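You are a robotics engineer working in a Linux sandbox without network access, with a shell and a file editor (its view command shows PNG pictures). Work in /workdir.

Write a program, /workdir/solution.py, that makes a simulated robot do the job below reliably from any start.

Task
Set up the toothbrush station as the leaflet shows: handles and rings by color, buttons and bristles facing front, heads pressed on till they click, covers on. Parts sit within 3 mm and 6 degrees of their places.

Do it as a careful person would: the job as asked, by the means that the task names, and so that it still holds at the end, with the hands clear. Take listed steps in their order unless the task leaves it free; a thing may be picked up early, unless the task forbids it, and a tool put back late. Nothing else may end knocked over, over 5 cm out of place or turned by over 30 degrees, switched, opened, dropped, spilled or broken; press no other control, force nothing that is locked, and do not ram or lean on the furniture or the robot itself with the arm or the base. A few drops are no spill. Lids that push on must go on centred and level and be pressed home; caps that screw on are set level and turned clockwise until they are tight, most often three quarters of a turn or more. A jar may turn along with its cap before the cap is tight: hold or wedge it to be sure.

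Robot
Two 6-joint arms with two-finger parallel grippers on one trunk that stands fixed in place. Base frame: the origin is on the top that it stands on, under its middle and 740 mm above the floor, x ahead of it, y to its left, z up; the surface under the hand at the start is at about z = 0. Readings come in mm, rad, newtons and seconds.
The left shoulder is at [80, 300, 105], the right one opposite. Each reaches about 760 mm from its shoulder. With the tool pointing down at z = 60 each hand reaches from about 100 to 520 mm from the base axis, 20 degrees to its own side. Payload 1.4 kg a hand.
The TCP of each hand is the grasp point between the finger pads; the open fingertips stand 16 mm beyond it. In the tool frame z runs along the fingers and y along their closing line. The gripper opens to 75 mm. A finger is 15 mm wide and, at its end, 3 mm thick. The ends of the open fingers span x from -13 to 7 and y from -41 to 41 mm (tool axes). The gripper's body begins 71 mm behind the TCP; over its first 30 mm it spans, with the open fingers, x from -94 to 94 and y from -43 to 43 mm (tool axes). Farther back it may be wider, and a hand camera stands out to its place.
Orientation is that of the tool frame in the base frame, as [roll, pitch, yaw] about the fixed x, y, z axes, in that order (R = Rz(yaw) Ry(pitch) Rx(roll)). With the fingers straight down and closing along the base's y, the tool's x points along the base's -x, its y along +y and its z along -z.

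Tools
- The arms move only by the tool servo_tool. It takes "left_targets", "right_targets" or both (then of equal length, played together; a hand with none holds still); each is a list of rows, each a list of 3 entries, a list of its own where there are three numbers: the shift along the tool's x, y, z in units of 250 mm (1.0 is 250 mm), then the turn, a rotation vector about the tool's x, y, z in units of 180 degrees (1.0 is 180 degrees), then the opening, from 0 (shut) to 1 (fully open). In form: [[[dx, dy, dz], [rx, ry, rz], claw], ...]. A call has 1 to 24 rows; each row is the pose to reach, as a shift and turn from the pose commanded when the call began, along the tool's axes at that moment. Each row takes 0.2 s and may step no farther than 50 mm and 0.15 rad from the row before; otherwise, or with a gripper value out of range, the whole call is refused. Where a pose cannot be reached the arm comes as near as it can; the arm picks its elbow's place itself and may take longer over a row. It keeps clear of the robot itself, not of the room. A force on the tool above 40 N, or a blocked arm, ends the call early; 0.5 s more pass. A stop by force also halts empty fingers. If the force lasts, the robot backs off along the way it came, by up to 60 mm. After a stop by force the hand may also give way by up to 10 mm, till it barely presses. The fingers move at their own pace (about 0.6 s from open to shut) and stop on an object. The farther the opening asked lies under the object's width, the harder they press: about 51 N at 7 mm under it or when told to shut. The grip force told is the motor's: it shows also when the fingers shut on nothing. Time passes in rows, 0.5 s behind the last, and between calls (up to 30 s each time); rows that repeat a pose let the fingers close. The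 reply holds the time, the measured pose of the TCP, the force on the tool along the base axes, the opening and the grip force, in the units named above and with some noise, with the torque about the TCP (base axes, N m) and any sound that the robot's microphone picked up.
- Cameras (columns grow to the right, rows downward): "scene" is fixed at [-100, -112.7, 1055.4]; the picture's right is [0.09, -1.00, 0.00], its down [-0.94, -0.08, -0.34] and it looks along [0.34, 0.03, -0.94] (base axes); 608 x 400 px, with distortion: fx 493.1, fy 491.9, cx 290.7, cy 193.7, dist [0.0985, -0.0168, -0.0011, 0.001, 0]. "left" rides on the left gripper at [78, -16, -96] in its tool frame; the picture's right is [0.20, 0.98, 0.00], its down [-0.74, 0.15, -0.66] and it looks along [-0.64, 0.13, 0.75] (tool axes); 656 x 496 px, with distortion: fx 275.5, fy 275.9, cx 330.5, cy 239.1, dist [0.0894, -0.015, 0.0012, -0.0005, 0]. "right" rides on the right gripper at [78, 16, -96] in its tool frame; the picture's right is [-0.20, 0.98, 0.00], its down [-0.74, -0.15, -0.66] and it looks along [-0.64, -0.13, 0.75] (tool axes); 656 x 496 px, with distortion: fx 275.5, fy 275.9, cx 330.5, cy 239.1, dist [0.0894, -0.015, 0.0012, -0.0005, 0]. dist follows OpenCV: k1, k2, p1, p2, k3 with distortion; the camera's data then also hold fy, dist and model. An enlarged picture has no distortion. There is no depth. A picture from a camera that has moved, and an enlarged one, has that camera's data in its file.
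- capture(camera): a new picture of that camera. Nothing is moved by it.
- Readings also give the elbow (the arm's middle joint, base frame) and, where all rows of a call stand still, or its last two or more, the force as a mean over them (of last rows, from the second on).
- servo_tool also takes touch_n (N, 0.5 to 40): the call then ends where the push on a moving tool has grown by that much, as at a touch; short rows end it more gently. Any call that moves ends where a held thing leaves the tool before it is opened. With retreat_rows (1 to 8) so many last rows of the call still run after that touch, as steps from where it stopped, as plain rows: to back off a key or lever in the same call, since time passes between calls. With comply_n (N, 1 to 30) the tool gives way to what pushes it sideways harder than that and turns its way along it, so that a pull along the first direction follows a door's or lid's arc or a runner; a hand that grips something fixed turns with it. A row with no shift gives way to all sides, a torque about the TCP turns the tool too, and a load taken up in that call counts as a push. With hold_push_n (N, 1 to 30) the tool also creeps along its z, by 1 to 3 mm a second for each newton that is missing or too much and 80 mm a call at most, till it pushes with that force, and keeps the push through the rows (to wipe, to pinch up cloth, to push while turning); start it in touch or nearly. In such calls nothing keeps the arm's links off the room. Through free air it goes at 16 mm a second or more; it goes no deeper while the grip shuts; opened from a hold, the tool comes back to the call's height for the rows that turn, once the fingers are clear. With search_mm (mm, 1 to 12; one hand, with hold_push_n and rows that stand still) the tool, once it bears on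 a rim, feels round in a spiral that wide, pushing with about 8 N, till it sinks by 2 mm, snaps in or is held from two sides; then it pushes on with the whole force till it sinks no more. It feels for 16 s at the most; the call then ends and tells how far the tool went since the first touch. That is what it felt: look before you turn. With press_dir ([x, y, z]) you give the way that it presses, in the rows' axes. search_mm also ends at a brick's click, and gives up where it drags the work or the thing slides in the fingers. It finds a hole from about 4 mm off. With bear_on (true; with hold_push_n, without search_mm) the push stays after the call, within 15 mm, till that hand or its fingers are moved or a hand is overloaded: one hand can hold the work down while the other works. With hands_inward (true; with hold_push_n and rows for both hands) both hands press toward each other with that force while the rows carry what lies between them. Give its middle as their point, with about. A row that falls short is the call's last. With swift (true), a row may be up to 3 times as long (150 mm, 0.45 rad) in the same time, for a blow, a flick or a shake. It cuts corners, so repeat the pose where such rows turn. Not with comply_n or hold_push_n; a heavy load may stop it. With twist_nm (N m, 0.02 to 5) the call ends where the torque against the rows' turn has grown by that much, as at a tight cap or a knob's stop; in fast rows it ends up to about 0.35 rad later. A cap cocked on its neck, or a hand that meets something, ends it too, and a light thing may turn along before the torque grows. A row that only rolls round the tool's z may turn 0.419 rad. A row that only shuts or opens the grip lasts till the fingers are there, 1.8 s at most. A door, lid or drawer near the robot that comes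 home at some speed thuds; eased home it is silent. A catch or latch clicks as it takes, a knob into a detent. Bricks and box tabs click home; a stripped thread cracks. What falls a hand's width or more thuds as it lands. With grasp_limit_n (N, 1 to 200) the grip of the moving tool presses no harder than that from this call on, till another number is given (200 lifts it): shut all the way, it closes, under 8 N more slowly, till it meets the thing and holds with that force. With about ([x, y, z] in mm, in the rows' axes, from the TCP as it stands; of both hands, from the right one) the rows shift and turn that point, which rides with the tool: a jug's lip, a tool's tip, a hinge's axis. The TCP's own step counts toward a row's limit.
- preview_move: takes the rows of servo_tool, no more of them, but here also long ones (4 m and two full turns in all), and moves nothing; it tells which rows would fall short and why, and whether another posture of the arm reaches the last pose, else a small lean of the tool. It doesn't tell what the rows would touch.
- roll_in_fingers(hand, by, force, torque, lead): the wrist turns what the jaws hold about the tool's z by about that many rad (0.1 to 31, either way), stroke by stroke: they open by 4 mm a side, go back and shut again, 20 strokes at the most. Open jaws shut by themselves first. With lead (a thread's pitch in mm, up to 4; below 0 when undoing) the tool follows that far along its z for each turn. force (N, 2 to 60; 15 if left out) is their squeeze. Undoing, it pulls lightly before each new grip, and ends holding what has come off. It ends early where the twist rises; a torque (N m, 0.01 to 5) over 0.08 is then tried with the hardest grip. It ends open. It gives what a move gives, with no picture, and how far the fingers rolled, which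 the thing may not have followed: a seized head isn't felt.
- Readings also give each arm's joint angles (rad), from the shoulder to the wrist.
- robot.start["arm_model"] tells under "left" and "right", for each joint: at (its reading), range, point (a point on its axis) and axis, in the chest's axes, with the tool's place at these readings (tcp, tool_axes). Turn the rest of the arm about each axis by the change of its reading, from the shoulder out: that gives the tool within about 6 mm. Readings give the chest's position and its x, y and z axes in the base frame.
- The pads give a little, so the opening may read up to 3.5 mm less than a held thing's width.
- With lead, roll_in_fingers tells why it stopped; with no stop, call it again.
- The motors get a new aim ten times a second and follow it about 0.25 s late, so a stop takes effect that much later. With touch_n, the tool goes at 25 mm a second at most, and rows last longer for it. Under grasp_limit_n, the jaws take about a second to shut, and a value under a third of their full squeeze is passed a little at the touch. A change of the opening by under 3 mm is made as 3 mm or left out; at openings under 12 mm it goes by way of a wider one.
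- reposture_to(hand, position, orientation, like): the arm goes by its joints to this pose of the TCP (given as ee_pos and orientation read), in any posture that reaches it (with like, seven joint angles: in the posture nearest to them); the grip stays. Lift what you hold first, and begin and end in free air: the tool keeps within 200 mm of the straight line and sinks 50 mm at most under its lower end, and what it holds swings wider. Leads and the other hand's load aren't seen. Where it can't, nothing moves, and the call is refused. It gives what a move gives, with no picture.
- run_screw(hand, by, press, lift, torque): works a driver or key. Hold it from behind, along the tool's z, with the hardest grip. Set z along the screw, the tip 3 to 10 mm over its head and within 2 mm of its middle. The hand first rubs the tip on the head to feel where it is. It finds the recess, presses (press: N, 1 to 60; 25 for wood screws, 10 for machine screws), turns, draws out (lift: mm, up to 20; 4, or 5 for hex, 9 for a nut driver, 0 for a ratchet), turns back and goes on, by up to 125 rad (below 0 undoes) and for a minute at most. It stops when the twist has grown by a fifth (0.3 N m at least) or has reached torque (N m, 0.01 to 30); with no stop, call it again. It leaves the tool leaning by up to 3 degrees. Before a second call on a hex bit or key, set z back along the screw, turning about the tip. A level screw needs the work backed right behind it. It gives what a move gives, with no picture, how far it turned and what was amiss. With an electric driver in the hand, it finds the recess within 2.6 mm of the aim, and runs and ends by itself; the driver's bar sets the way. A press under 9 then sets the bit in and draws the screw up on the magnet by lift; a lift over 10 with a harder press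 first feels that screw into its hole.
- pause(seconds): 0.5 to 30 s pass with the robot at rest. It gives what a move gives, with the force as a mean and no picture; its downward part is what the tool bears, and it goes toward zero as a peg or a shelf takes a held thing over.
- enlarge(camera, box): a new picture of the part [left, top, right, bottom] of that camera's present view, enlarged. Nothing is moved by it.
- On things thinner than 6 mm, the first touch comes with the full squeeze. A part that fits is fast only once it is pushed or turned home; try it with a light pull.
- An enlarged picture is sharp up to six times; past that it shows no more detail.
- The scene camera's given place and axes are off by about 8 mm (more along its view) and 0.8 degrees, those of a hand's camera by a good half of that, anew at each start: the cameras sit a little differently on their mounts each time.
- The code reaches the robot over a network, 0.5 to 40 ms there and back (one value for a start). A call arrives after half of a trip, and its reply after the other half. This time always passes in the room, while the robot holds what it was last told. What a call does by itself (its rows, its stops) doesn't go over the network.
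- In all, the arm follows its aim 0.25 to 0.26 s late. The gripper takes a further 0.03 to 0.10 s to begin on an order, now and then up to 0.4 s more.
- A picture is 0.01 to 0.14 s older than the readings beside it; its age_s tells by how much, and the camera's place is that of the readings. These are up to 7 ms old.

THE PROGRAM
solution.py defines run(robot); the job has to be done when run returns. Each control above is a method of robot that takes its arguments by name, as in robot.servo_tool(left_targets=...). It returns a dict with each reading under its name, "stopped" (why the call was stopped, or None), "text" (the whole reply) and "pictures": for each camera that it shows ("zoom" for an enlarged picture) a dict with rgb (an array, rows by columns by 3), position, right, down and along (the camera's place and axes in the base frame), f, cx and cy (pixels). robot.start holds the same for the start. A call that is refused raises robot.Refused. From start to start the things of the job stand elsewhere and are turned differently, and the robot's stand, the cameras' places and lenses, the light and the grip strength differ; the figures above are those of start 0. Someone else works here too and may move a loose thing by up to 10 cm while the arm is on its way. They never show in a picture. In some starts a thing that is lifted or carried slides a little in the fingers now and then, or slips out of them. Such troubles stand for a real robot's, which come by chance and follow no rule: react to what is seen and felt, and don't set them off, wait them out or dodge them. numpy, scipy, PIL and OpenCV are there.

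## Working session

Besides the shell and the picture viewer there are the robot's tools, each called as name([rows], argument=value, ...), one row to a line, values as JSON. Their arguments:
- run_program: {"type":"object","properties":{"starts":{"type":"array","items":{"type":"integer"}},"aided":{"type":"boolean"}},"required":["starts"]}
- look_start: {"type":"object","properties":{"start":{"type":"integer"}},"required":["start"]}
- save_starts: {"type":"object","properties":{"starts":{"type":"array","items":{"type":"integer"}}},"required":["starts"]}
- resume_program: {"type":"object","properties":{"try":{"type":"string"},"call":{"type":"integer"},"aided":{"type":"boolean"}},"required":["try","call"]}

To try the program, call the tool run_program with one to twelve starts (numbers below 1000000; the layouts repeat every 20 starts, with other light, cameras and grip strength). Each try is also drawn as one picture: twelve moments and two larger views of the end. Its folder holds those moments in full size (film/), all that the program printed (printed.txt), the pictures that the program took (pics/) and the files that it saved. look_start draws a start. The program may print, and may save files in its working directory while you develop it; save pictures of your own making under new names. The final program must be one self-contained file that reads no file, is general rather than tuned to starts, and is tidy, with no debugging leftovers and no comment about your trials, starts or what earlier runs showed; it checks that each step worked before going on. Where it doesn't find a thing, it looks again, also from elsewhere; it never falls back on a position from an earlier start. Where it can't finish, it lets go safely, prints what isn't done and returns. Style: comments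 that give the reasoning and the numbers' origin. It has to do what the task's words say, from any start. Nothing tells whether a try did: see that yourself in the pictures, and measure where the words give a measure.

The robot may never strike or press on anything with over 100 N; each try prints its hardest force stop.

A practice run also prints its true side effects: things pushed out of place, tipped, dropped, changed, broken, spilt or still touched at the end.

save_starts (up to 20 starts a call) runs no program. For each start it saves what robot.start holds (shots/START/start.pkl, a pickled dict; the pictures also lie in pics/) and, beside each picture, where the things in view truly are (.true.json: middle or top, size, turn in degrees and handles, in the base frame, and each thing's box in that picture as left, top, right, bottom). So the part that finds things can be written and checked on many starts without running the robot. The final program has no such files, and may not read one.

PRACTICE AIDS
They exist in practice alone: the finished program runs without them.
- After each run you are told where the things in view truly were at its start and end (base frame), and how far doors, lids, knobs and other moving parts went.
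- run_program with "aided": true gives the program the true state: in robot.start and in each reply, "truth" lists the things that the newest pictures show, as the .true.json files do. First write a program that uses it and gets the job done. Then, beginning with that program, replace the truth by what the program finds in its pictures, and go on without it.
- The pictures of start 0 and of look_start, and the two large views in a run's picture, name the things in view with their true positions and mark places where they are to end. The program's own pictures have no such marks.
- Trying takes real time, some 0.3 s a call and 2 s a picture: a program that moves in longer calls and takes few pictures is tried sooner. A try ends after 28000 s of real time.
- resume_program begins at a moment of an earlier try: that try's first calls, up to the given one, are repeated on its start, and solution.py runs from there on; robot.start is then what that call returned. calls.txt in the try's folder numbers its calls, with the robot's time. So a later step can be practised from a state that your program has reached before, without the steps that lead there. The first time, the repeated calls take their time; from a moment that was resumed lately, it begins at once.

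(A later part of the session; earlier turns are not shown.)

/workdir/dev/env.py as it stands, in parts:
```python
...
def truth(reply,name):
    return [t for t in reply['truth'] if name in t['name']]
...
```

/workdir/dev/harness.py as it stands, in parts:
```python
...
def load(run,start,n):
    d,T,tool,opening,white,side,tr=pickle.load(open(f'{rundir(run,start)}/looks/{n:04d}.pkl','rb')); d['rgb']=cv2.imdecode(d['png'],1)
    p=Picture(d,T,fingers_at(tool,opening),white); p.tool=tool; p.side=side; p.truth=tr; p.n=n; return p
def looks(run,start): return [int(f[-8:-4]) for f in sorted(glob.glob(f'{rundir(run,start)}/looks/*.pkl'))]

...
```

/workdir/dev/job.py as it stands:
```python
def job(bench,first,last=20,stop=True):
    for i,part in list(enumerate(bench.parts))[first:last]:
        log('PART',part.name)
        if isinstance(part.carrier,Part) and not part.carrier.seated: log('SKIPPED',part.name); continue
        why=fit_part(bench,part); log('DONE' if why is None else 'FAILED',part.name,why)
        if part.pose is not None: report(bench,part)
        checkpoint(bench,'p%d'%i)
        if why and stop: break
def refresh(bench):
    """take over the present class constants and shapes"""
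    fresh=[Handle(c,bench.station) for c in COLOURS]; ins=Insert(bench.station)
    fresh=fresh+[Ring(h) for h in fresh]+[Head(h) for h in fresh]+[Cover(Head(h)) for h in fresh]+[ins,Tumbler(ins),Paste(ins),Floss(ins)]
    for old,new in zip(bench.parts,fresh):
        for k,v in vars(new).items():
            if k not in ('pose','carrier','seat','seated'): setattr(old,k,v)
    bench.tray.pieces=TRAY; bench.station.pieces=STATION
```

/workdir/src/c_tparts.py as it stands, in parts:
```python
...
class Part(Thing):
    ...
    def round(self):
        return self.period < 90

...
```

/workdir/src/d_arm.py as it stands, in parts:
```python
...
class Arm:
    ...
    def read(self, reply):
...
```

```bash
cd /workdir; cat src/i_moves.py
```

```text
# ----------------------------------------------------------------------------------------------
# Taking a part
# ----------------------------------------------------------------------------------------------
SPARE = 18.0  # mm by which the fingers open wider than the part


def best_turn(space, part, where, grip, rise, facing, spare=SPARE):
    """The best way to have a grip on a part at a pose, or at one that looks the same, and rise mm over it."""
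    options = []
    for alike in part.alike(where):
        T = alike @ grip.pose
        off = abs(wrap(attitude_of(T)[0] - facing))
        if off < 125:
            options.append((off / 120, [T, shifted(T, rise * UP)], alike))
    return space.best(options, grip.width + spare)


def fitting_grips(bench, part):
    """The grips with which the left hand can seat a part, each with its best choice of the seat's turn."""
    space, facing = bench.space(bench.left, bench.touching(part), alone=True), yaw_of(bench.station.pose) + 90
    choices = [(grip, best_turn(space, part, part.place, grip, part.entries[0] + 20, facing, part.spare))
               for grip in part.grips() if grip.cost < 1.2]
    return [(grip, choice) for grip, choice in choices if choice]


def plan(bench, part, where, grips):
    """The best of the fitting grips for a part that stands at a pose: (mark, grip, pose, place), or None."""
    space, facing = bench.space(bench.left, [part], alone=True), bench.radial(bench.left, where[:3, 3])
    best = None
    for grip, there in sorted(grips, key=lambda entry: entry[0].cost - entry[1].mark):
        if best is None or 2 + there.mark - grip.cost > best[0]:
            here = best_turn(space, part, where, grip, part.lift(grip), facing)
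            if here and (best is None or here.mark + there.mark - grip.cost > best[0]):
                best = here.mark + there.mark - grip.cost, grip, here.note, there.note
    return best


def grasp(bench, arm, part, grip, standard, spare=SPARE):
    """Comes down on a part, looking twice on the way in case it has been moved, and shuts the fingers."""
    def over(height):
        return shifted(upright(part.pose[:3, 3], yaw_of(part.pose)) @ grip.pose, height * UP)

    top = over(part.lift(grip))
    bench.travel(arm, top, grip.width + spare)
    check_neighbours(bench, arm, part)
    if examine(bench, arm, part, 7) < standard:
        raise Lost("the %s isn't where it was" % part.name)
    space = bench.space(arm, bench.touching(part) if engaged(part) else [part])
    if space.best([(0, [over(0), over(20)])], grip.width + spare, least=1) is None:
        raise Trouble("the %s can't be reached from this side" % part.name)
    arm.move(over(part.lift(grip) - 10), over(14), step=18)
    if examine(bench, arm, part, 3) < standard:
        arm.move(top, step=18)
        raise Lost("the %s isn't where it was" % part.name)
    arm.move(over(0), step=7)
    arm.settle(over(0), within=0.9, tries=2)
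    arm.grip(0, grasp_limit_n=part.squeeze)
    log('  gripped',round(arm.opening,1),over(0)[:3,3]-arm.tool[:3,3],attitude_of(arm.tool))
    # The pads give by up to 3.5 mm.
    if not -4 < arm.opening - grip.width < 2:
        arm.grip(grip.width + spare)
        arm.move(top, step=18)
        raise Lost("the fingers missed the %s" % part.name)
    # The fingers centre it between them.
    arm.load, arm.hold = part, inverse(arm.tool) @ part.pose
    arm.hold[1, 3] = inverse(grip.pose)[1, 3]


def take(bench, arm, part, grip, standard):
    grasp(bench, arm, part, grip, standard)
    arm.move(shifted(arm.tool, 26 * UP), shifted(arm.tool, 42 * UP), step=9)
    examine(bench, arm, part, 3)


def let_go(arm, spare):
    """Opens the fingers by so many mm and draws them away."""
    arm.relax()
    arm.grip(arm.opening + 1 + spare)
    # Out of the insert's pockets the way is straight up.
    first, back = shifted(arm.tool, 12 * UP), unit(UP - arm.tool[:3, 2])
    arm.move(first, shifted(first, 45 * back), step=12)


def set_down(bench, arm, where):
    """Stands the held part at a pose."""
    part = arm.load
    bench.travel(arm, shifted(where @ inverse(arm.hold), 45 * UP))
    examine(bench, arm, part, 3)
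    goal = where @ inverse(arm.hold)
    arm.move(shifted(goal, 5 * UP), step=12)
    arm.settle(shifted(goal, 4 * UP), arm.hold[:3, 3], 1.5, 1)
    # The arm's heights are 2 mm uncertain; that much too deep presses with 1 N.
    arm.nudge(shifted(goal, -2.5 * UP), arm.hold[:3, 3], learn=False)
    let_go(arm, 14)
    part.pose = upright([*part.pose[:2, 3], where[2, 3]], yaw_of(part.pose))


def free_places(bench, arm, part):
    """Poses at which a part could stand for a while, the handiest for this arm and the left one first."""
    others = bench.space(bench.left, [part], alone=True)
    points = skin(part.pieces, 9)
    row = carry(bench.station.pose, ROW_MIDDLE)[1]
    spots = [np.array([x, y, 0.0]) for x in range(215, 520, 22) for y in np.arange(row - 45, row + 400, 22)]
    # 280 mm from its shoulder an arm has the most ways to grip.
    spots.sort(key=lambda spot: sum((np.linalg.norm(spot - each.chain.base) - 280) ** 2 for each in (arm, bench.left))
               + (spot[0] - 320) ** 2)
    for spot in spots:
        if max(np.linalg.norm(spot - each.chain.base) for each in (arm, bench.left)) > 560:
            continue
        x, y, _ = carry(inverse(bench.tray.pose), spot)
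        floor = TRAY_FLOOR if abs(x) < 123 and -211 < y < 35 else 0.0
        for yaw in range(0, part.period, 30):
            where = upright(spot + floor * UP, yaw)
            if others.gap_to(carry(where, points)) > 12:
                yield where


def pickings(bench, arm, part, where):
    """The ways in which an arm can take a part that stands at a pose, the best first: (mark, grip, pose)."""
    space, facing = bench.space(arm, [part], alone=True), bench.radial(arm, where[:3, 3])
    picks = [(grip, best_turn(space, part, where, grip, part.lift(grip), facing)) for grip in part.grips()]
    return sorted(((here.mark - grip.cost, grip, here.note) for grip, here in picks if here), key=lambda way: -way[0])


def restage(bench, arm, part, onward, standard):
    """Has an arm stand a part on a free place from which there is a way onward. False if it can't.

    onward gives for a pose a tuple that begins with a mark, or nothing."""
    space, picks, ways = bench.space(arm, [part], alone=True), pickings(bench, arm, part, part.pose), []
    for where in free_places(bench, arm, part) if picks else ():
        facing = bench.radial(arm, where[:3, 3])
        puts = ((pick, best_turn(space, part, where, pick[1], 45, facing)) for pick in picks)
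        pick, there = next((put for put in puts if put[1]), (None, None))
        further = there and onward(where)
        if further:
            ways.append((pick[0] + there.mark + further[0], *pick[1:], there.note))
            if len(ways) == 12:
                break
    if ways:
        _, grip, part.pose, where = max(ways, key=lambda way: way[0])
        log('  restage',arm.side,part.name,round(_,1),attitude_of(grip.pose),where[:3,3],yaw_of(where))
        if arm is bench.right:
            bench.park(bench.left)
        bench.make_way(arm)
        take(bench, arm, part, grip, standard)
        set_down(bench, arm, where)
    return bool(ways)


def fetch(bench, part, standard):
    """Gets a part into the left hand, with a grip that can seat it."""
    grips = fitting_grips(bench, part)
    if not grips:
        raise Trouble("the place of the %s is out of reach" % part.name)

    def to_seat(where):
        return plan(bench, part, where, grips)

    def to_left(where):
        return next(iter(pickings(bench, bench.left, part, where)), None)

    # Heads are all alike, and so are covers: the one that is easiest to take will do.
    twins = [other for other in bench.parts if type(other) is type(part) and other.paint == part.paint
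             and not other.seated and other.pose is not None]
    twin = max(twins, key=lambda other: (plan(bench, other, other.pose, grips) or [-9 - (other is not part)])[0])
    part.pose, twin.pose = twin.pose, part.pose
    for hop in range(3):
        chosen = to_seat(part.pose)
        if chosen:
            break
        if hop == 2 or not any(restage(bench, arm, part, onward, standard) for arm, onward in
                               ((bench.left, to_seat), (bench.right, to_seat), (bench.right, to_left))):
            raise Trouble("the %s can't be gripped where it stands" % part.name)
    _, grip, part.pose, place = chosen
    log('  plan',round(chosen[0],2),attitude_of(grip.pose),attitude_of(place@grip.pose))
    part.seat = inverse(part.carrier.pose) @ place
    bench.make_way(bench.left)
    take(bench, bench.left, part, grip, standard)


# ----------------------------------------------------------------------------------------------
# Seating a part. The left hand holds it, and the right one lends its camera.
# ----------------------------------------------------------------------------------------------
def underlay(bench, part):
    """What shows where a part's place is."""
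    return bench.stack(part) or [bench.station]


def watch(bench, part, working):
    """Posts the right camera where it sees a part's way onto its place aslant to the left hand's
    pose working. Returns False if the place isn't where it was."""
    arm = bench.right
    points = carry(part.place, np.outer([part.entries[-1] - 12, part.entries[0] + 15], UP))
    middle = points.mean(0)
    hand = fingers_at(working, 45) + [Thing(PALM + [CAMERAS["left"]], working)]
    blockers = [other for other in bench.parts if other.seated and other not in bench.stack(part)]
    facing = attitude_of(working)[0]

    def serves(T):
        lens = copy.copy(arm.lens)
        lens.pose, lens.hand = T @ arm.mount, fingers_at(T, 75) + [Thing(PALM, T)]
        sight = middle - lens.eye
        aslant = abs(wrap(np.degrees(np.arctan2(sight[1], sight[0])) - facing, 180))
        return (aslant > 28 and np.linalg.norm(sight) < 360 and lens.shows(lens.project(points), 40).all()
                and not lens.hidden(cube(middle, np.array([6, 6, 12])), blockers).any())

    space = bench.space(arm, extra=hand + [Thing(PALM, shifted(working, 45 * UP))])
    if not (serves(arm.tool) and space.clearance(arm.q, 75) > 15):
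        options = []
        for aslant, rise, distance, tilt, turn in itertools.product(
                (45, -45, 35, -35, 55, -55), (4, 13, 22, 32), (220, 260, 300, 340), (20, 32, 44, 56), (0, -25, 25)):
            azimuth = facing + 180 + aslant
            eye = middle + distance * (np.sin(np.radians(rise)) * UP - np.cos(np.radians(rise)) * heading(azimuth))
            T = hand_pose(eye, azimuth + turn, tilt) @ pose(-arm.mount[:3, 3])
            if abs(wrap(azimuth + turn - bench.radial(arm, T[:3, 3]))) < 100 and serves(T):
                cost = abs(abs(aslant) - 45) / 40 + abs(distance - 260) / 200 + abs(rise - 22) / 50 + abs(turn) / 250
                options.append((cost, [T]))
        choice = space.best(options, 75, least=15)
        log('  post',len(options),choice and (round(choice.mark,2),choice.poses[0][:3,3],attitude_of(choice.poses[0])))
        bench.travel(arm, choice.poses[0] if choice else PARKS["right"], 75)
        if choice is None:
            return True
    # The two arms disagree by some millimetres: what the left one knows of the place settles that.
    arm.correction, under = None, underlay(bench, part)
    picture = arm.look(np.vstack([cube(middle - 20 * UP, 45), carry(part.place, part.view(0))]))
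    before, freedom = picture.pose, Freedom(picture, 6, 0.5, middle)
    fit([(picture, thing) for thing in under], [freedom], narrowing(9), bench.things)
    arm.correction = picture.pose @ inverse(before)
    share = max(picture.support(thing, bench.things)[0] for thing in under)
    log('  watch',freedom.moved[:3],round(share,2),picture.n)
    return share > 0.45


def measure(bench, part, points, doubt, loose):
    """Finds a part and what lies under it in enlarged pictures of the points.

    The station with all on it may be doubt mm off, and the part loose mm. Returns their supports."""
    arm, right = bench.arms
    pictures = [arm.look(points)]
    stack, under, middle = bench.stack(part), underlay(bench, part), points.mean(0)
    fixed = [bench.station] + [other for other in bench.parts if other.seated and other is not part]
    freedoms = [in_fingers(arm, part, loose) if arm.load is part else Freedom(part, loose, loose),
                Freedom(fixed, doubt, 0.4, middle)]
    if stack:
        # A handle has 2 degrees of play in its socket.
        freedoms.append(Freedom(stack, 0.3, (1, 1, 2), stack[0].pose[:3, 3]))
    if right.correction is not None:
        pictures.append(right.look(points))
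        pictures[1].hand += pictures[0].hand
        freedoms.append(Freedom(pictures[1], doubt, 0.3, middle))
    before = pictures[-1].pose
    fit([(picture, thing) for picture in pictures for thing in [part] + under], freedoms,
        narrowing(max(doubt, loose)), bench.things)
    if right.correction is not None:
        right.correction = pictures[1].pose @ inverse(before) @ right.correction
    if arm.load is part:
        arm.hold = inverse(arm.tool) @ part.pose
    shares = [[picture.support(thing, bench.things)[0] for picture in pictures] for thing in [part] + under]
    off = inverse(part.place) @ part.pose
    log('  measure',off[:3,3],np.degrees(rotvec(off[:3,:3])),'moved',*[f.moved[:3].round(1) for f in freedoms],np.round(shares,2).tolist(),pictures[0].n)
    return max(shares[0]), np.max(shares[1:])


def offset(part):
    """How far a part's foot is beside its place and over it."""
    foot = carry(inverse(part.place), part.pose[:3, 3])
    return np.linalg.norm(foot[:2]), foot[2]


def astray(part):
    """The farthest that a corner of a part's foot is beside its place."""
    foot = part.pieces[0].corners[part.pieces[0].corners[:, 2] == 0]
    if part.round:
        return offset(part)[0]
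    return np.linalg.norm((carry(inverse(part.place) @ part.pose, foot) - foot)[:, :2], axis=1).max()


def engaged(part):
    """Whether a part is on or in its place, if not yet home."""
    beside, over = offset(part)
    return beside < 8 and -8 < over < part.entries[0] + 1.5


def hand_for(arm, height):
    """The hand's pose that has its part so high over its place."""
    return arm.load.place @ pose(height * UP) @ inverse(arm.hold)


def bring(bench, part):
    """Carries the held part over its place."""
    arm = bench.left
    for _ in range(3):
        if watch(bench, part, hand_for(arm, 0)):
            bench.travel(arm, hand_for(arm, part.entries[0] + 18))
            place = carry(part.place, part.view(part.entries[0] - 10))
            if measure(bench, part, np.vstack([place, extent(part.pieces, part.pose, 4)]), 4, 3)[1] > 0.45:
                return
            arm.move(shifted(arm.tool, 25 * UP))
        bench.locate_station(bench.right)
    raise Trouble("the place of the %s can't be made out" % part.name)


def thread(bench, part, entry):
    """Centres the held part 3 mm over an entry and lowers it past that. False if it keeps catching."""
    arm = bench.left
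    for _ in range(3):
        for _ in range(3):
            arm.settle(hand_for(arm, entry + 3), arm.hold[:3, 3])
            measure(bench, part, carry(part.place, part.view(entry)), 1.5, 0.7)
            if astray(part) < (part.slack if entry == part.entries[-1] else 1.8) and offset(part)[1] < entry + 6:
                break
        # Caught on a rim, it is slid on to the middle and drops in as it passes. 6 mm of lead press with 3 N.
        for _ in range(3):
            arm.nudge(hand_for(arm, entry - 6), arm.hold[:3, 3], learn=False)
            log('  thread',entry,np.round(offset(part),1),arm.force)
            if offset(part)[1] < entry - 3:
                return True
            measure(bench, part, carry(part.place, part.view(entry)), 1.5, 1)
            if astray(part) > 3.5:
                break
    return False


def push_home(bench, part):
    """Lowers the threaded part and presses it, harder each time that it stops short of a snap."""
    arm, forces = bench.left, list(part.pushes)
    arm.snapped = False
    if not part.snaps:
        arm.move(hand_for(arm, 1), step=5, force=np.zeros(3))
    while forces and not arm.snapped:
        height = offset(part)[1]
        arm.press(hand_for(arm, max(height - 3, -1)), forces[0], arm.hold[:3, 3])
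        log('  press',forces[0],carry(inverse(part.place),part.pose[:3,3]),arm.force,round(arm.opening,1),arm.snapped)
        if not 2 < offset(part)[1] < height - 2:
            forces.pop(0)
    arm.relax()


def askew(bench, part):
    return 0.0 if part.round else wrap(yaw_of(part.pose) - yaw_of(bench.station.pose), part.period)


def is_home(part):
    """Within 2 mm of the task's 3, and level with its place: an insert on its fence leans by 1.6 degrees or more."""
    beside, over = offset(part)
    return beside < 2.3 and over < 1.8 and lean_of(inverse(part.place) @ part.pose) < (1.3 if part.height < 20 and not part.round else 4.5)


def square_up(bench, part):
    """Turns the seated part, still held, till it faces the way the station does."""
    arm = bench.left
    for _ in range(3):
        log('  askew',round(askew(bench, part),1))
        if abs(askew(bench, part)) < 1.5:
            return
        turn = pose(part.pose[:3, 3]) @ upright((0, 0, 0), -askew(bench, part)) @ pose(-part.pose[:3, 3])
        arm.move(turn @ arm.tool, step=4, force=-2 * UP, point=arm.hold[:3, 3])
        measure(bench, part, whole(part), 1.5, 1)


def whole(part):
    return np.vstack([extent(part.pieces, part.pose, 8), carry(part.place, part.view(0))])


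def seat(bench, part):
    """Fits the held part on its place and lets it go."""
    arm = bench.left
    if not engaged(part):
        bring(bench, part)
    for attempt in range(3):
        if all(thread(bench, part, entry) for entry in part.entries
               if offset(part)[1] > entry - 3 or (attempt and entry == part.entries[-1] and not part.snaps)):
            push_home(bench, part)
            measure(bench, part, whole(part), 1.5, 2)
            if arm.snapped or is_home(part):
                square_up(bench, part)
                let_go(arm, part.spare)
                return
    arm.move(hand_for(arm, part.entries[0] + 18), step=8)
    raise Trouble("the %s doesn't go onto its place" % part.name)


def regrip(bench, part, standard):
    """Takes hold again of a part that is on its place but not right."""
    grips = fitting_grips(bench, part)
    if not grips:
        raise Trouble("the place of the %s is out of reach" % part.name)
    grip, there = max(grips, key=lambda entry: entry[1].mark - entry[0].cost)
    part.seat = inverse(part.carrier.pose) @ there.note
    part.pose = min(part.alike(part.pose), key=lambda where: gap(where, part.place)[1])
    watch(bench, part, part.pose @ grip.pose)
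    grasp(bench, bench.left, part, grip, standard, part.spare + 4)


def check(bench, part):
    """Looks whether a part that has been let go sits right."""
    share = measure(bench, part, whole(part), 2, 2)[0]
    if share < 0.5:
        raise Lost("the %s has left its place" % part.name)
    if not is_home(part) or abs(askew(bench, part)) > 4:
        raise Trouble("the %s doesn't sit right" % part.name)
    part.seated = True
```

```bash
cd /workdir; cat dev/sum.py dev/part.py dev/tr.py dev/show.py dev/shape.py; ls runs | tail -20
```

```text
#!/usr/bin/env python3
# compact summary: sum.py RUN [START..]
import sys,glob,re,itertools
ds=sorted(glob.glob(f'/workdir/runs/{int(sys.argv[1]):03d}_*'),key=lambda d:int(d.split('start')[1]))
for d in ds:
    if len(sys.argv)>2 and d.split('start')[1] not in sys.argv[2:]: continue
    try: L=open(d+'/log.txt').read().splitlines()
    except Exception: continue
    out=[];last=0;part='setup'
    for l in L:
        l=re.sub(r'\s+',' ',l).strip()
        if l.startswith('PART'): part=l[5:].replace(' of the','').replace(' brush','')
        m=re.match(r'CHECKPOINT (\S+) call (\d+)',l)
        if m:
            n=int(m[2]); 
            if n-last>(120 if part in('setup','drip insert') else 75): out.append(f'[{part} {n-last}c]')
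            last=n
        if re.match(r'TROUBLE|STOP|FAILED|SKIPPED|gone|\w*Error|\S*Trouble',l):
            out.append(re.sub(r'the |of |brush ','',l).replace('TROUBLE ','')[:70])
    res=[]
    for k,g in itertools.groupby(out,key=lambda s:re.sub(r'\d+$','',s)):
        g=list(g); res.append(g[0]+(f' x{len(g)}' if len(g)>1 else ''))
    print('==',d.split('/')[-1],'done',sum(l.startswith('DONE') for l in L),'calls',last,'|',' ; '.join(res)[:900])
#!/usr/bin/env python3
# part.py RUN START "part name" [first] [count] [regex]
import sys,re
L=open(f'/workdir/runs/{int(sys.argv[1]):03d}_start{sys.argv[2]}/log.txt').read().splitlines()
i=0 if sys.argv[3]=='setup' else next(k for k,l in enumerate(L) if l.startswith('PART') and sys.argv[3] in l)
j=next((k for k in range(i+1,len(L)) if L[k].startswith('PART')),len(L))
a=int(sys.argv[4]) if len(sys.argv)>4 else 0; n=int(sys.argv[5]) if len(sys.argv)>5 else 40
L=[l for l in L[i:j] if len(sys.argv)<7 or re.search(sys.argv[6],l)]
for l in L[a:][:n]:
    l=re.sub(r'\s+',' ',l).replace('[ ','[').replace(' ]',']').replace('np.float64','').replace('array','')
    l=re.sub(r'-?\d+\.\d{3,}',lambda m:'%.1f'%float(m[0]),l)
    l=re.sub(r'\[(-?\d+\.\d*(?:e\S+)?) (-?\d+\.\d*) (-?\d+\.\d*)\]',lambda m:'[%.1f %.1f %.1f]'%tuple(map(float,m.groups())),l)
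    print(l.replace('-0.0','0').replace('.0 ',' ').replace('.0]',']').replace(', ',',')[:170])
#!/usr/bin/env python3
# tr.py RUN START lo hi name.. : tool and truth at looks
exec(open('/workdir/dev/env.py').read())
run,start,lo,hi=sys.argv[1:5]
for n in looks(run,start):
    if int(lo)<=n<=int(hi):
        d,T,tool,op,w,side,tr=pickle.load(open(f'{rundir(run,start)}/looks/{n:04d}.pkl','rb'))
        if side=='right' and 'R' not in sys.argv: continue
        print(n,side[0],tool[:3,3].round(1),np.round(attitude_of(tool),1),round(op,1),[(*[round(v,1) for v in t['centre']],round(t['yaw']),t['tilt']) for k in sys.argv[5:] for t in tr or [] if k in t['name']])
#!/usr/bin/env python3
# show.py RUN START cols width n1 n2 ...   (upright)
exec(open('/workdir/dev/env.py').read())
from plot import *
run,start,cols,w=sys.argv[1:5]; w=int(w); ims=[]; al=looks(run,start); ns=[]
for a in sys.argv[5:]:
    lo,hi=(a.split('-')*2)[:2]; ns+=[n for n in al if int(lo)<=n<=int(hi)]
for n in ns:
    p=load(run,start,n); im=cv2.resize(overlay(p,[]),(w,w*496//656),interpolation=cv2.INTER_AREA)[::-1,::-1].copy(); cv2.putText(im,f'{n} {p.side[0]}',(5,20),0,.6,(0,255,255),2); ims.append(im)
grid(ims,int(cols)); print(ns)
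# shape calibration: shapefit(make, params, groups); group = dict(pics=[...], pose=T, fixed=[Thing...], make_args=(), sd=(shift,turn))
def shapefit(make,params,groups,reaches=(2,1.2,.8,.6),psd=1.0):
    names=list(params); p=np.array([params[k] for k in names],float); p0=p.copy()
    def mv(T,x,piv): return pose(piv+x[:3],rot(x[3:]))@pose(-piv)@T
    for reach in reaches:
        obs=[]; off=len(p); slots=[]
        for g in groups:
            g['thing']=Thing(make(dict(zip(names,p)),*g.get('args',())),g['pose']); allt=[g['thing']]+g.get('fixed',[])
            g['piv']=g['pose'][:3,3].copy(); g['o']=off; off+=6*(1+len(g['pics']))
            for k,pic in enumerate(g['pics']):
                for ti,t in enumerate(allt):
                    for pi,pc in enumerate(t.pieces):
                        if not pc.paint: continue
                        X,N=pic.outline(t,pc,allt+g.get('hide',[]))
                        if len(X):
                            f,w=pic.edges(X,N,pc.paint,reach); sc=pic.focal[0]/np.linalg.norm(X-pic.eye,axis=1)
                            ok=w>0.5
                            if ok.any(): obs.append((g,k,ti,pi,f[ok],N[ok]*(-1 if pc.hole else 1),1/(0.1*sc[ok]+0.5)))
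        def res(x):
            out=[(x[:len(p)]+p-p0)/psd]; P=dict(zip(names,p+x[:len(p)])); cache={}
            for g in groups:
                o=g['o']; s,t=g.get('sd',(5,2)); sd=np.r_[np.ones(3)*s,np.ones(3)*np.radians(t)]; out.append(x[o:o+6]/sd)
                out.append(x[o+6:o+6+6*len(g['pics'])]/np.tile([5,5,5,.02,.02,.02] if g.get('fixed') else [.3,.3,.3,.003,.003,.003],len(g['pics'])))
            for g,k,ti,pi,f,N,w in obs:
                o=g['o']; a=g.get('args',())
                if a not in cache: cache[a]=make(P,*a,corners=True)
                C=carry(mv(g['pose'],x[o:o+6],g['piv']),cache[a][pi]) if ti==0 else carry(g['fixed'][ti-1].pose,g['fixed'][ti-1].pieces[pi].corners)
                pic=g['pics'][k]; u=pic.pixels(carry(inverse(mv(pic.pose,x[o+6+6*k:o+12+6*k],g['piv'])),C))
                out.append(((u@N.T).max(0)-(f*N).sum(1))*w)
            return np.concatenate(out)
        r=least_squares(res,np.zeros(off),loss='cauchy',f_scale=1.5*reach,max_nfev=6,x_scale='jac',diff_step=None); x=r.x
        p+=x[:len(p)]
        for g in groups:
            o=g['o']; g['pose']=mv(g['pose'],x[o:o+6],g['piv'])
            for k,pic in enumerate(g['pics']): pic.pose=mv(pic.pose,x[o+6+6*k:o+12+6*k],g['piv'])
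    sd=np.sqrt(np.diag(np.linalg.pinv(r.jac.T@r.jac)))[:len(p)]
    print('  '.join(f'{k}={v:.2f}±{s:.2f}' for k,v,s in zip(names,p,sd)))
    P=dict(zip(names,p))
    for g in groups: g['thing']=Thing(make(P,*g.get('args',())),g['pose'])
    return P
def maker(f):
    def make(P,*a,corners=False):
        L=f(type('P',(),P),*a)
        return [np.asarray(l[0],float) for l in L] if corners else [Piece(*l) for l in L]
    return make
def ckpt(path): return restore(type('R',(),dict(start={},Refused=None))(),'/workdir/runs/'+path+'.ckpt')
020_start0
021_start0
022_start0
023_start0
024_start0
025_start0
026_start0
027_start0
028_start1
028_start10
028_start11
028_start13
028_start2
028_start3
028_start4
028_start5
028_start6
028_start7
028_start8
028_start9
```

```bash
cd /workdir; python3 dev/sum.py 28; ls runs/028_start3; python3 - <<'E'
exec(open('/workdir/dev/env.py').read())
n=looks(28,3)[30]
p=load(28,3,n); print(p.truth[:2]); print([t['name'] for t in p.truth])
E
```

```text
== 028_start1 done 19 calls 886 | cover orange can't be gripped where it stands 644 x7 ; FAILED cover orange cover orange can't be gripped where it stands
== 028_start2 done 4 calls 412 | blue ring doesn't go onto its place 412 ; there is no free place for blue ring 412 x6 ; FAILED blue ring there is no free place for blue ring ; [blue ring 131c] ; there is no free place for blue ring 412 x7 ; FAILED pink ring there is no free place for blue ring ; there is no free place for blue ring 412 x7 ; FAILED green ring there is no free place for blue ring ; there is no free place for blue ring 412 x7 ; FAILED orange ring there is no free place for blue ring ; there is no free place for blue ring 412 x7 ; FAILED head blue there is no free place for blue ring ; there is no free place for blue ring 412 x7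 ; FAILED head pink there is no free place for blue ring ; there is no free place for blue ring 412 x7 ; FAILED head green there is no free place for blue ring ; there is no free place for blue ring 412 x7 ; FAILED head orange there is no free place for blue ring ; SKIPPED cover blu
== 028_start3 done 17 calls 2608 | blue ring isn't where it was 226 x7 ; FAILED blue ring blue ring isn't where it was ; pink ring doesn't sit right 307 ; drip insert isn't where it was 772 x2 ; tumbler doesn't go onto its place 982 x7 ; FAILED tumbler tumbler doesn't go onto its place ; [tumbler 926c] ; toothpaste doesn't go onto its place 1883 x7 ; FAILED toothpaste toothpaste doesn't go onto its place ; [toothpaste 805c]
== 028_start4 done 4 calls 237 | ValueError: cannot convert float NaN to integer
== 028_start5 done 4 calls 969 | blue handle can't be reached from this side 107 ; pink handle isn't where it was 152 ; orange handle isn't where it was 242 ; blue ring doesn't go onto its place 527 ; blue ring isn't where it was 539 ; station can't be found 564 ; blue ring can't be gripped where it stands 573 x4 ; FAILED blue ring blue ring can't be gripped where it stands ; [blue ring 268c] ; pink ring doesn't go onto its place 794 ; station can't be found 822 x6 ; FAILED pink ring station can't be found ; [pink ring 396c] ; ValueError: cannot convert float NaN to integer
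== 028_start6 done 6 calls 409 | [blue ring 119c] ; ValueError: cannot convert float NaN to integer
== 028_start7 done 19 calls 971 | pink ring isn't where it was 266 ; left arm can't reach [252. -51. 240.] 599 ; cover orange can't be gripped where it stands 707 x7 ; FAILED cover orange cover orange can't be gripped where it stands ; [toothpaste 91c]
== 028_start8 done 0 calls 0 | <run_path>.Trouble: handles can't be found
== 028_start9 done 20 calls 972 | pink ring can't be reached from this side 280
== 028_start10 done 9 calls 1842 | blue ring doesn't go onto its place 477 ; [blue ring 364c] ; pink ring has left its place 785 ; pink ring can't be found 810 x6 ; FAILED pink ring pink ring can't be found ; [pink ring 310c] ; orange ring has left its place 1036 ; orange ring can't be found 1065 x6 ; FAILED orange ring orange ring can't be found ; [orange ring 239c] ; [head blue 170c] ; station can't be found 1405 ; head pink isn't where it was 1415 ; station can't be found 1439 x5 ; FAILED head pink station can't be found ; [head pink 175c] ; head green doesn't go onto its place 1663 ; [head green 246c] ; ValueError: cannot convert float NaN to integer
== 028_start11 done 19 calls 1791 | orange handle isn't where it was 208 ; orange handle doesn't go onto its place 257 ; [orange handle 95c] ; pink ring isn't where it was 373 ; pink ring can't be reached from this side 380 ; pink ring can't be gripped where it stands 380 x5 ; FAILED pink ring pink ring can't be gripped where it stands ; orange ring isn't where it was 428 x3 ; tumbler doesn't go onto its place 1094 x4 ; [tumbler 632c] ; [toothpaste 126c] ; [floss 90c]
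== 028_start13 done 14 calls 819 | [setup 124c] ; pink ring can't be reached from this side 314 ; [orange ring 95c] ; cover pink isn't where it was 729 ; cover green isn't where it was 770 ; STOP call 776 left out reach [185.83 305.43 82.94] [ 0.3 -1.2 0. ] ; left arm was stopped on its way: out reach 776 ; cover green can't be reached from this side 779 ; cover green can't be gripped where it stands 779 x4 ; FAILED cover green cover green can't be gripped where it stands ; cover orange isn't where it was 782 ; STOP call 784 left out reach [178.18 258.75 108. ] [ 0.3 -0.7 0.7] ; left arm was stopped on its way: out reach 784 ; cover orange can't be gripped where it stands 808 x5 ; FAILED cover orange cover orange can't be gripped where it stands ; drip insert can't be gripped where it stands 819 x7 ; FAILED drip insert drip insert can't be gripped where it stands ; SKIPPED tumbler ; SKIPPED toothpaste ; SKIPPED floss
calls.txt
film
film.png
log.txt
looks
p0.ckpt
p1.ckpt
p10.ckpt
p11.ckpt
p12.ckpt
p13.ckpt
p14.ckpt
p15.ckpt
p16.ckpt
p17.ckpt
p18.ckpt
p19.ckpt
p2.ckpt
p3.ckpt
p4.ckpt
p5.ckpt
p6.ckpt
p7.ckpt
p8.ckpt
p9.ckpt
pics
printed.txt
setup.ckpt
solution.py
[{'name': 'toothbrush station', 'centre': [209.0, -20.0, 18.0], 'size': [270.0, 140.0, 36.0], 'yaw': -179.0, 'tilt': 0, 'foot_top_z': [0.0, 36.0]}, {'name': 'drip insert', 'centre': [232.0, -452.0, 12.0], 'size': [175.0, 59.0, 16.0], 'yaw': -95.0, 'tilt': 0, 'foot_top_z': [4.0, 20.0]}]
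['toothbrush station', 'drip insert', 'rinsing tumbler', 'travel toothpaste', 'floss pot', 'blue brush handle', 'blue name ring', 'bristle cover', 'pink brush handle', 'pink name ring', 'bristle cover', 'green brush handle', 'green name ring', 'bristle cover', 'orange brush handle', 'orange name ring']
```

```bash
cd /workdir; cat > dev/moved.py <<'E'
#!/usr/bin/env python3
# moved.py RUN [START..] : things that changed place while not in the fingers; slides in the fingers
exec(open('/workdir/dev/env.py').read())
run=sys.argv[1]
ds=sorted(glob.glob(f'/workdir/runs/{int(run):03d}_*'),key=lambda d:int(d.split('start')[1]))
for d in ds:
    start=d.split('start')[1]
    if len(sys.argv)>2 and start not in sys.argv[2:]: continue
    state={}; tools={}; out=[]; heldsince={}
    for n in looks(run,start):
        dd,T,tool,op,w,side,tr=pickle.load(open(f'{d}/looks/{n:04d}.pkl','rb')); tools[side]=(tool,op,n)
        for t in tr or []:
            name=t['name']; c=np.array(t['centre'])
            if 'cover' in name or 'head' in name:
                keys=[k for k in state if k.startswith(name)]
                k=min(keys,key=lambda k:np.linalg.norm(state[k][0]-c),default=None)
                if k is None or (np.linalg.norm(state[k][0]-c)>12): 
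                    state[f'{name}{len(keys)}']=(c,t['yaw'],t['tilt'],n)
                    if len(keys)>=4 and c[2]<(24 if 'cover' in name else 42) and np.linalg.norm(tool[:3,3]-c)>45: out.append(f'{n} {name.split()[-1]} new {c.round()} t{t["tilt"]}')
                    continue
                name=k
            near=any(np.linalg.norm(tl[:2,3]-c[:2])<45 and abs(tl[2,3]-c[2])<70 for tl,o,_ in tools.values())
            if name in state:
                c0,y0,t0,n0=state[name]
                if (np.linalg.norm(c-c0)>5 or abs(t['tilt']-t0)>15) and not (near and op<60 and c[2]>c0[2]+5) and abs(c[2]-c0[2])<6 and c[2]<75 and c0[2]<75:
                    out.append(f'{n0}-{n} {name} {c0.round()}->{c.round()} y{y0:.0f}->{t["yaw"]:.0f} t{t["tilt"]}')
                elif t['tilt']>20 and t0<=20: out.append(f'{n0}-{n} {name} TILT {t["tilt"]} {c.round()}')
            state[name]=(c,t['yaw'],t['tilt'],n)
    print('==',start); print('\n'.join(o.replace('. ',' ').replace('.]',']').replace('  ',' ') for o in out[:14]))
E
python3 dev/moved.py 28
```

```text
== 1
38-60 toothbrush station [275 -80 18]->[214 -20 18] y-16->179 t0
678-680 drip insert [484 13 36]->[218 11 39] y-89->179 t1
== 2
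36-55 toothbrush station [ 303 -217  18]->[ 226 -110  18] y-91->179 t0
== 3
28-44 toothbrush station [292 -64 18]->[209 -20 18] y164->-179 t0
739-741 drip insert [ 231 -451  51]->[445 -16 54] y-95->-31 t1
795-798 drip insert [491 32 43]->[211 13 40] y-90->-179 t0
919-921 rinsing tumbler [266  7 68]->[266  5 63] y-47->-47 t3
1110-1114 rinsing tumbler [266  4 63]->[267  8 67] y-48->-48 t2
1384-1386 rinsing tumbler [266  7 67]->[267  4 63] y-45->-45 t3
1429-1431 rinsing tumbler [265  6 67]->[266  3 63] y-45->-46 t2
1457-1459 rinsing tumbler [266  7 66]->[267  3 63] y-45->-45 t2
1476-1478 rinsing tumbler [266  7 66]->[267  3 63] y-45->-45 t3
1656-1658 rinsing tumbler [266  6 67]->[267  3 63] y-46->-46 t2
1794-1796 travel toothpaste [205  6 72]->[208  1 71] y1->1 t1
1818-1820 travel toothpaste [204  6 72]->[207 -1 71] y1->1 t2
1820-1824 travel toothpaste [207 -1 71]->[206  5 72] y1->1 t1
1831-1833 travel toothpaste [205  5 73]->[208  0 71] y-1->0 t1
== 4
28-45 toothbrush station [ 282 -116  18]->[214 -19 18] y-120->-179 t0
== 5
33-49 toothbrush station [306 -85 18]->[232 -46 18] y103->171 t0
53-66 toothbrush station [232 -46 18]->[213 30 18] y171->178 t0
566-575 bristle cover2 [229 209 19]->[224 204 15] y-92->-84 t90
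940-942 pink name ring [300 137 52]->[295 138 53] y-171->-170 t0
969-971 pink name ring [298 139 53]->[293 138 54] y-171->-171 t1
== 6
35-37 toothbrush station [277 -86 18]->[191 -57 18] y-78->-78 t0
41-60 toothbrush station [191 -57 18]->[222 31 18] y-78->177 t0
== 7
39-52 toothbrush station [267 -64 18]->[220 -16 18] y-175->177 t0
263-265 pink name ring [282 100  9]->[339 128  9] y-90->-91 t0
265-266 pink name ring [339 128  9]->[346 131  9] y-91->-91 t0
266-268 pink name ring [346 131  9]->[360 138  9] y-91->-94 t0
609 cover new [335 249 19] t0
742-744 drip insert [477 11 40]->[224 16 41] y-92->177 t1
925-928 floss pot [ 330 -437  61]->[285 165 64] y-90->-11 t2
947-949 floss pot [286 167 64]->[159 12 61] y-11->-72 t2
== 8

== 9
28-47 toothbrush station [ 246 -135  18]->[212 -20 18] y-83->179 t0
693 cover new [316 189 19] t0
787-789 drip insert [212 10 29]->[213 10 24] y179->179 t1
926-929 floss pot [ 229 -564  59]->[294 165 64] y-31->76 t2
948-950 floss pot [297 165 64]->[155 10 59] y75->16 t2
== 10
45-52 toothbrush station [ 275 -108  18]->[225 -94 18] y153->149 t0
54-69 toothbrush station [225 -94 18]->[210 -17 18] y149->-177 t0
69-1397 bristle cover3 [223 108 19]->[228 107 19] y-90->-91 t0
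== 11
41-61 toothbrush station [ 213 -154  18]->[229 -20 18] y-90->180 t0
370-372 pink name ring [428 22  5]->[387 -42  5] y-149->-148 t0
454-460 bristle cover0 [176 280 19]->[177 272 19] y-90->-89 t0
454-460 bristle cover1 [176 220 19]->[177 212 19] y-90->-90 t0
454-460 bristle cover2 [176 160 19]->[178 152 19] y-90->-89 t0
772 cover new [319 244 19] t0
765-779 bristle cover8 [316 245 66]->[319 244 61] y-88->-87 t3
832 cover new [278 132 19] t0
892-894 drip insert [446 44 40]->[233  8 42] y-88->-180 t1
904-906 drip insert [233  7 29]->[236  4 25] y179->179 t0
907-910 drip insert [236  4 25]->[234  8 29] y179->179 t0
915-917 drip insert [233  8 29]->[235  4 25] y179->179 t0
918-921 drip insert [235  4 25]->[231  9 29] y179->179 t1
998-1000 rinsing tumbler [283  8 66]->[286  5 63] y103->102 t3
== 13
29-48 toothbrush station [198 -27 18]->[222 78 18] y-76->179 t0
50-62 toothbrush station [222 78 18]->[217 74 18] y179->180 t0
690 cover new [317 275 19] t0
```

```bash
cd /workdir; for s in 1 3 7 9 11 13; do echo == $s; grep -n "slipped\|missed" runs/028_start$s/log.txt | head -3; done; python3 dev/part.py 28 9 "blue handle" 0 30; python3 dev/part.py 28 9 "tumbler" 0 40; cat runs/028_start9/printed.txt | tail -5
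```

```text
== 1
== 3
== 7
== 9
== 11
== 13
PART blue handle
 plan 3.43 ((90.0),(30.0)) ((-91.7),(30.0))
 examine blue handle [411.2 153.9 1.4] -90.8 0.8 moved [3.3 -2 -0.9] [0.3 0.3 0.8] 0.97 False 83
 examine blue handle [412.3 151.4 0.4] -90.9 0.8 moved [1.2 -2.4 -1] [0 0.1 0] 0.89 False 85
 gripped 24.9 [-0.8 0.1 0.1] ((-0.7),(30.1))
 examine blue handle [409.7 152.4 38] -90.6 1.3 moved [0.8 0.4 -0.6] [0.1 0 -0.3] 0.85 False 89
 post 501 (1.9,([239.73,-213.89,75.87]),((18.3),(20.0)))
 watch [1.8 -0.2 0.6] 0.97 91
 measure [0.4 -3.3 42.5] [-0.1 -0.1 -0.1] moved [0.2 -0.1 -0.2] [-0.3 -0.7 -0.5] [-0.9 -1 0.3] [[0.86,0.97],[0.88,0.89]] 94
 measure [-0.1 -1.1 25.4] [-0.4 -0.3 -0.3] moved [-0.1 0.1 -0.4] [-0.2 -0.3 0.6] [0.3 0.1 0.2] [[0.97,0.95],[1.0,0.95]] 100
 measure [0.2 -0.9 25.8] [-0.4 -0.4 0] moved [0.1 0 -0.2] [0.3 0.2 -0.1] [0.4 0.1 0] [[0.96,0.95],[1.0,0.95]] 105
 measure [0.3 -0.7 26.1] [-0.3 -0.5 0.2] moved [0.1 0 -0.1] [0.1 0.2 0] [0.1 0.3 -0.1] [[0.96,0.91],[0.99,0.94]] 109
 thread 24 [0.6 18.] [-1 1.5 -1.2]
 press 5 [0.2 -1 0.8] [0.1 -1.5 1] 24.9 False
 measure [0.4 -1 0.4] [-0.7 -0.3 -0.1] moved [0 -0.1 0.6] [0.1 -0.3 -0.1] [0.1 -0.1 0] [[0.87,0.94],[0.82,0.93]] 115
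 askew -0.1
 measure [0.2 -0.8 -0.3] [0.1 0 -0.1] moved [0.9 1.7 -0.7] [0.7 1.9 0.7] [0.2 1.2 1.2] [[0.87,0.86],[0.93,0.92]] 120
DONE blue handle None
 TRUTH [('station',212,-20,18,179,0),('handle',307,-58,82,179,0)]
CHECKPOINT p0 call 121 clock None {'servo_tool': (64,209),'capture': (20,31),'enlarge': (37,41)} cpu 37
PART tumbler
 restage right tumbler 7.8 ((90.0),(34.0)) [303 156 4] -30.0
 examine tumbler [321 -499.9 3.6] -130.3 1 moved [0.5 -1.2 -2] [-0.6 0.3 -1.6] 0.93 False 816
 examine tumbler [321.5 -500.5 3.9] -130.9 1.3 moved [0.5 -0.6 0.3] [0.2 0.5 -0.6] 0.8 False 818
 gripped 46.8 [0.5 -0.1 2.3] ((-41.1),(34.0))
 examine tumbler [317.4 -497.5 40] -130.7 2.4 moved [2.8 -0.1 -1.5] [-0.1 0.7 -0.2] 0.76 True 822
 examine tumbler [305.1 156.3 55.2] -29.8 3 moved [0.2 1.5 0.3] [-0.6 -2.4 -0.1] 0.76 True 825
 plan 3.86 ((90.0),(38.0)) ((-91.4),(38.2))
 examine tumbler [302 159.1 2.7] -123.1 0.6 moved [-2.8 -0.5 -1.3] [0.3 0.5 -2.9] 0.94 False 836
 examine tumbler [302.7 159.3 2.4] -123.1 1.5 moved [0.7 0.1 -0.3] [0.5 0.7 0] 0.83 False 838
 gripped 47.1 [0.4 2.1 1] ((-33.5),(37.9))
 examine tumbler [298.1 159.4 44.8] -123.6 3.3 moved [0 -0.3 -2.4] [0 1.8 0.2] 0.82 False 842
 post 129 (1.65,([241.54,-148.81,114.03]),((28.3),(44.0)))
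 watch [-0.6 0.6 -2.5] 1 844
 measure [-0.5 -0.6 26.4] [1.7 0 0.1] moved [0.7 0 0.6] [0.3 0.7 1.1] [0 0 0] [0.2 0.7 1.8] [[0.79,0.93],[0.96,0.96]] 846
 measure [-0.3 0 13.9] [-0.5 -0.2 0] moved [-0.1 -0.1 0] [-0.3 0.5 0.1] [0 0 0] [-0.2 0.1 0.1] [[0.69,0.78],[0.9,1]] 849
 thread 11.5 [0. 7.2] [-1 0.8 -0.4]
 press 5 [0.7 -0.3 -0.7] [0.7 0.5 4.8] 47.1 False
 measure [0.1 0.4 -0.1] [0.8 -0.2 0] moved [0 0.2 0.3] [0 -1.2 -0.5] [0 0 0] [0.4 -0.4 -1.4] [[0.71,0.72],[0.99,0.98]] 855
 askew 0.0
 measure [0 1.6 -0.2] [0.9 -1.1 -0.4] moved [0.3 0.7 -1.3] [0 1.6 -0.5] [0 0 0] [-1 0.3 0.5] [[0.72,0.81],[0.77,0.98]] 860
DONE tumbler None
 TRUTH [('station',212,-20,18,179,0),('tumbler',268,9,53,-43,0)]
CHECKPOINT p17 call 861 clock None {'servo_tool': (515,1854),'capture': (42,52),'enlarge': (304,269)} cpu 140
```

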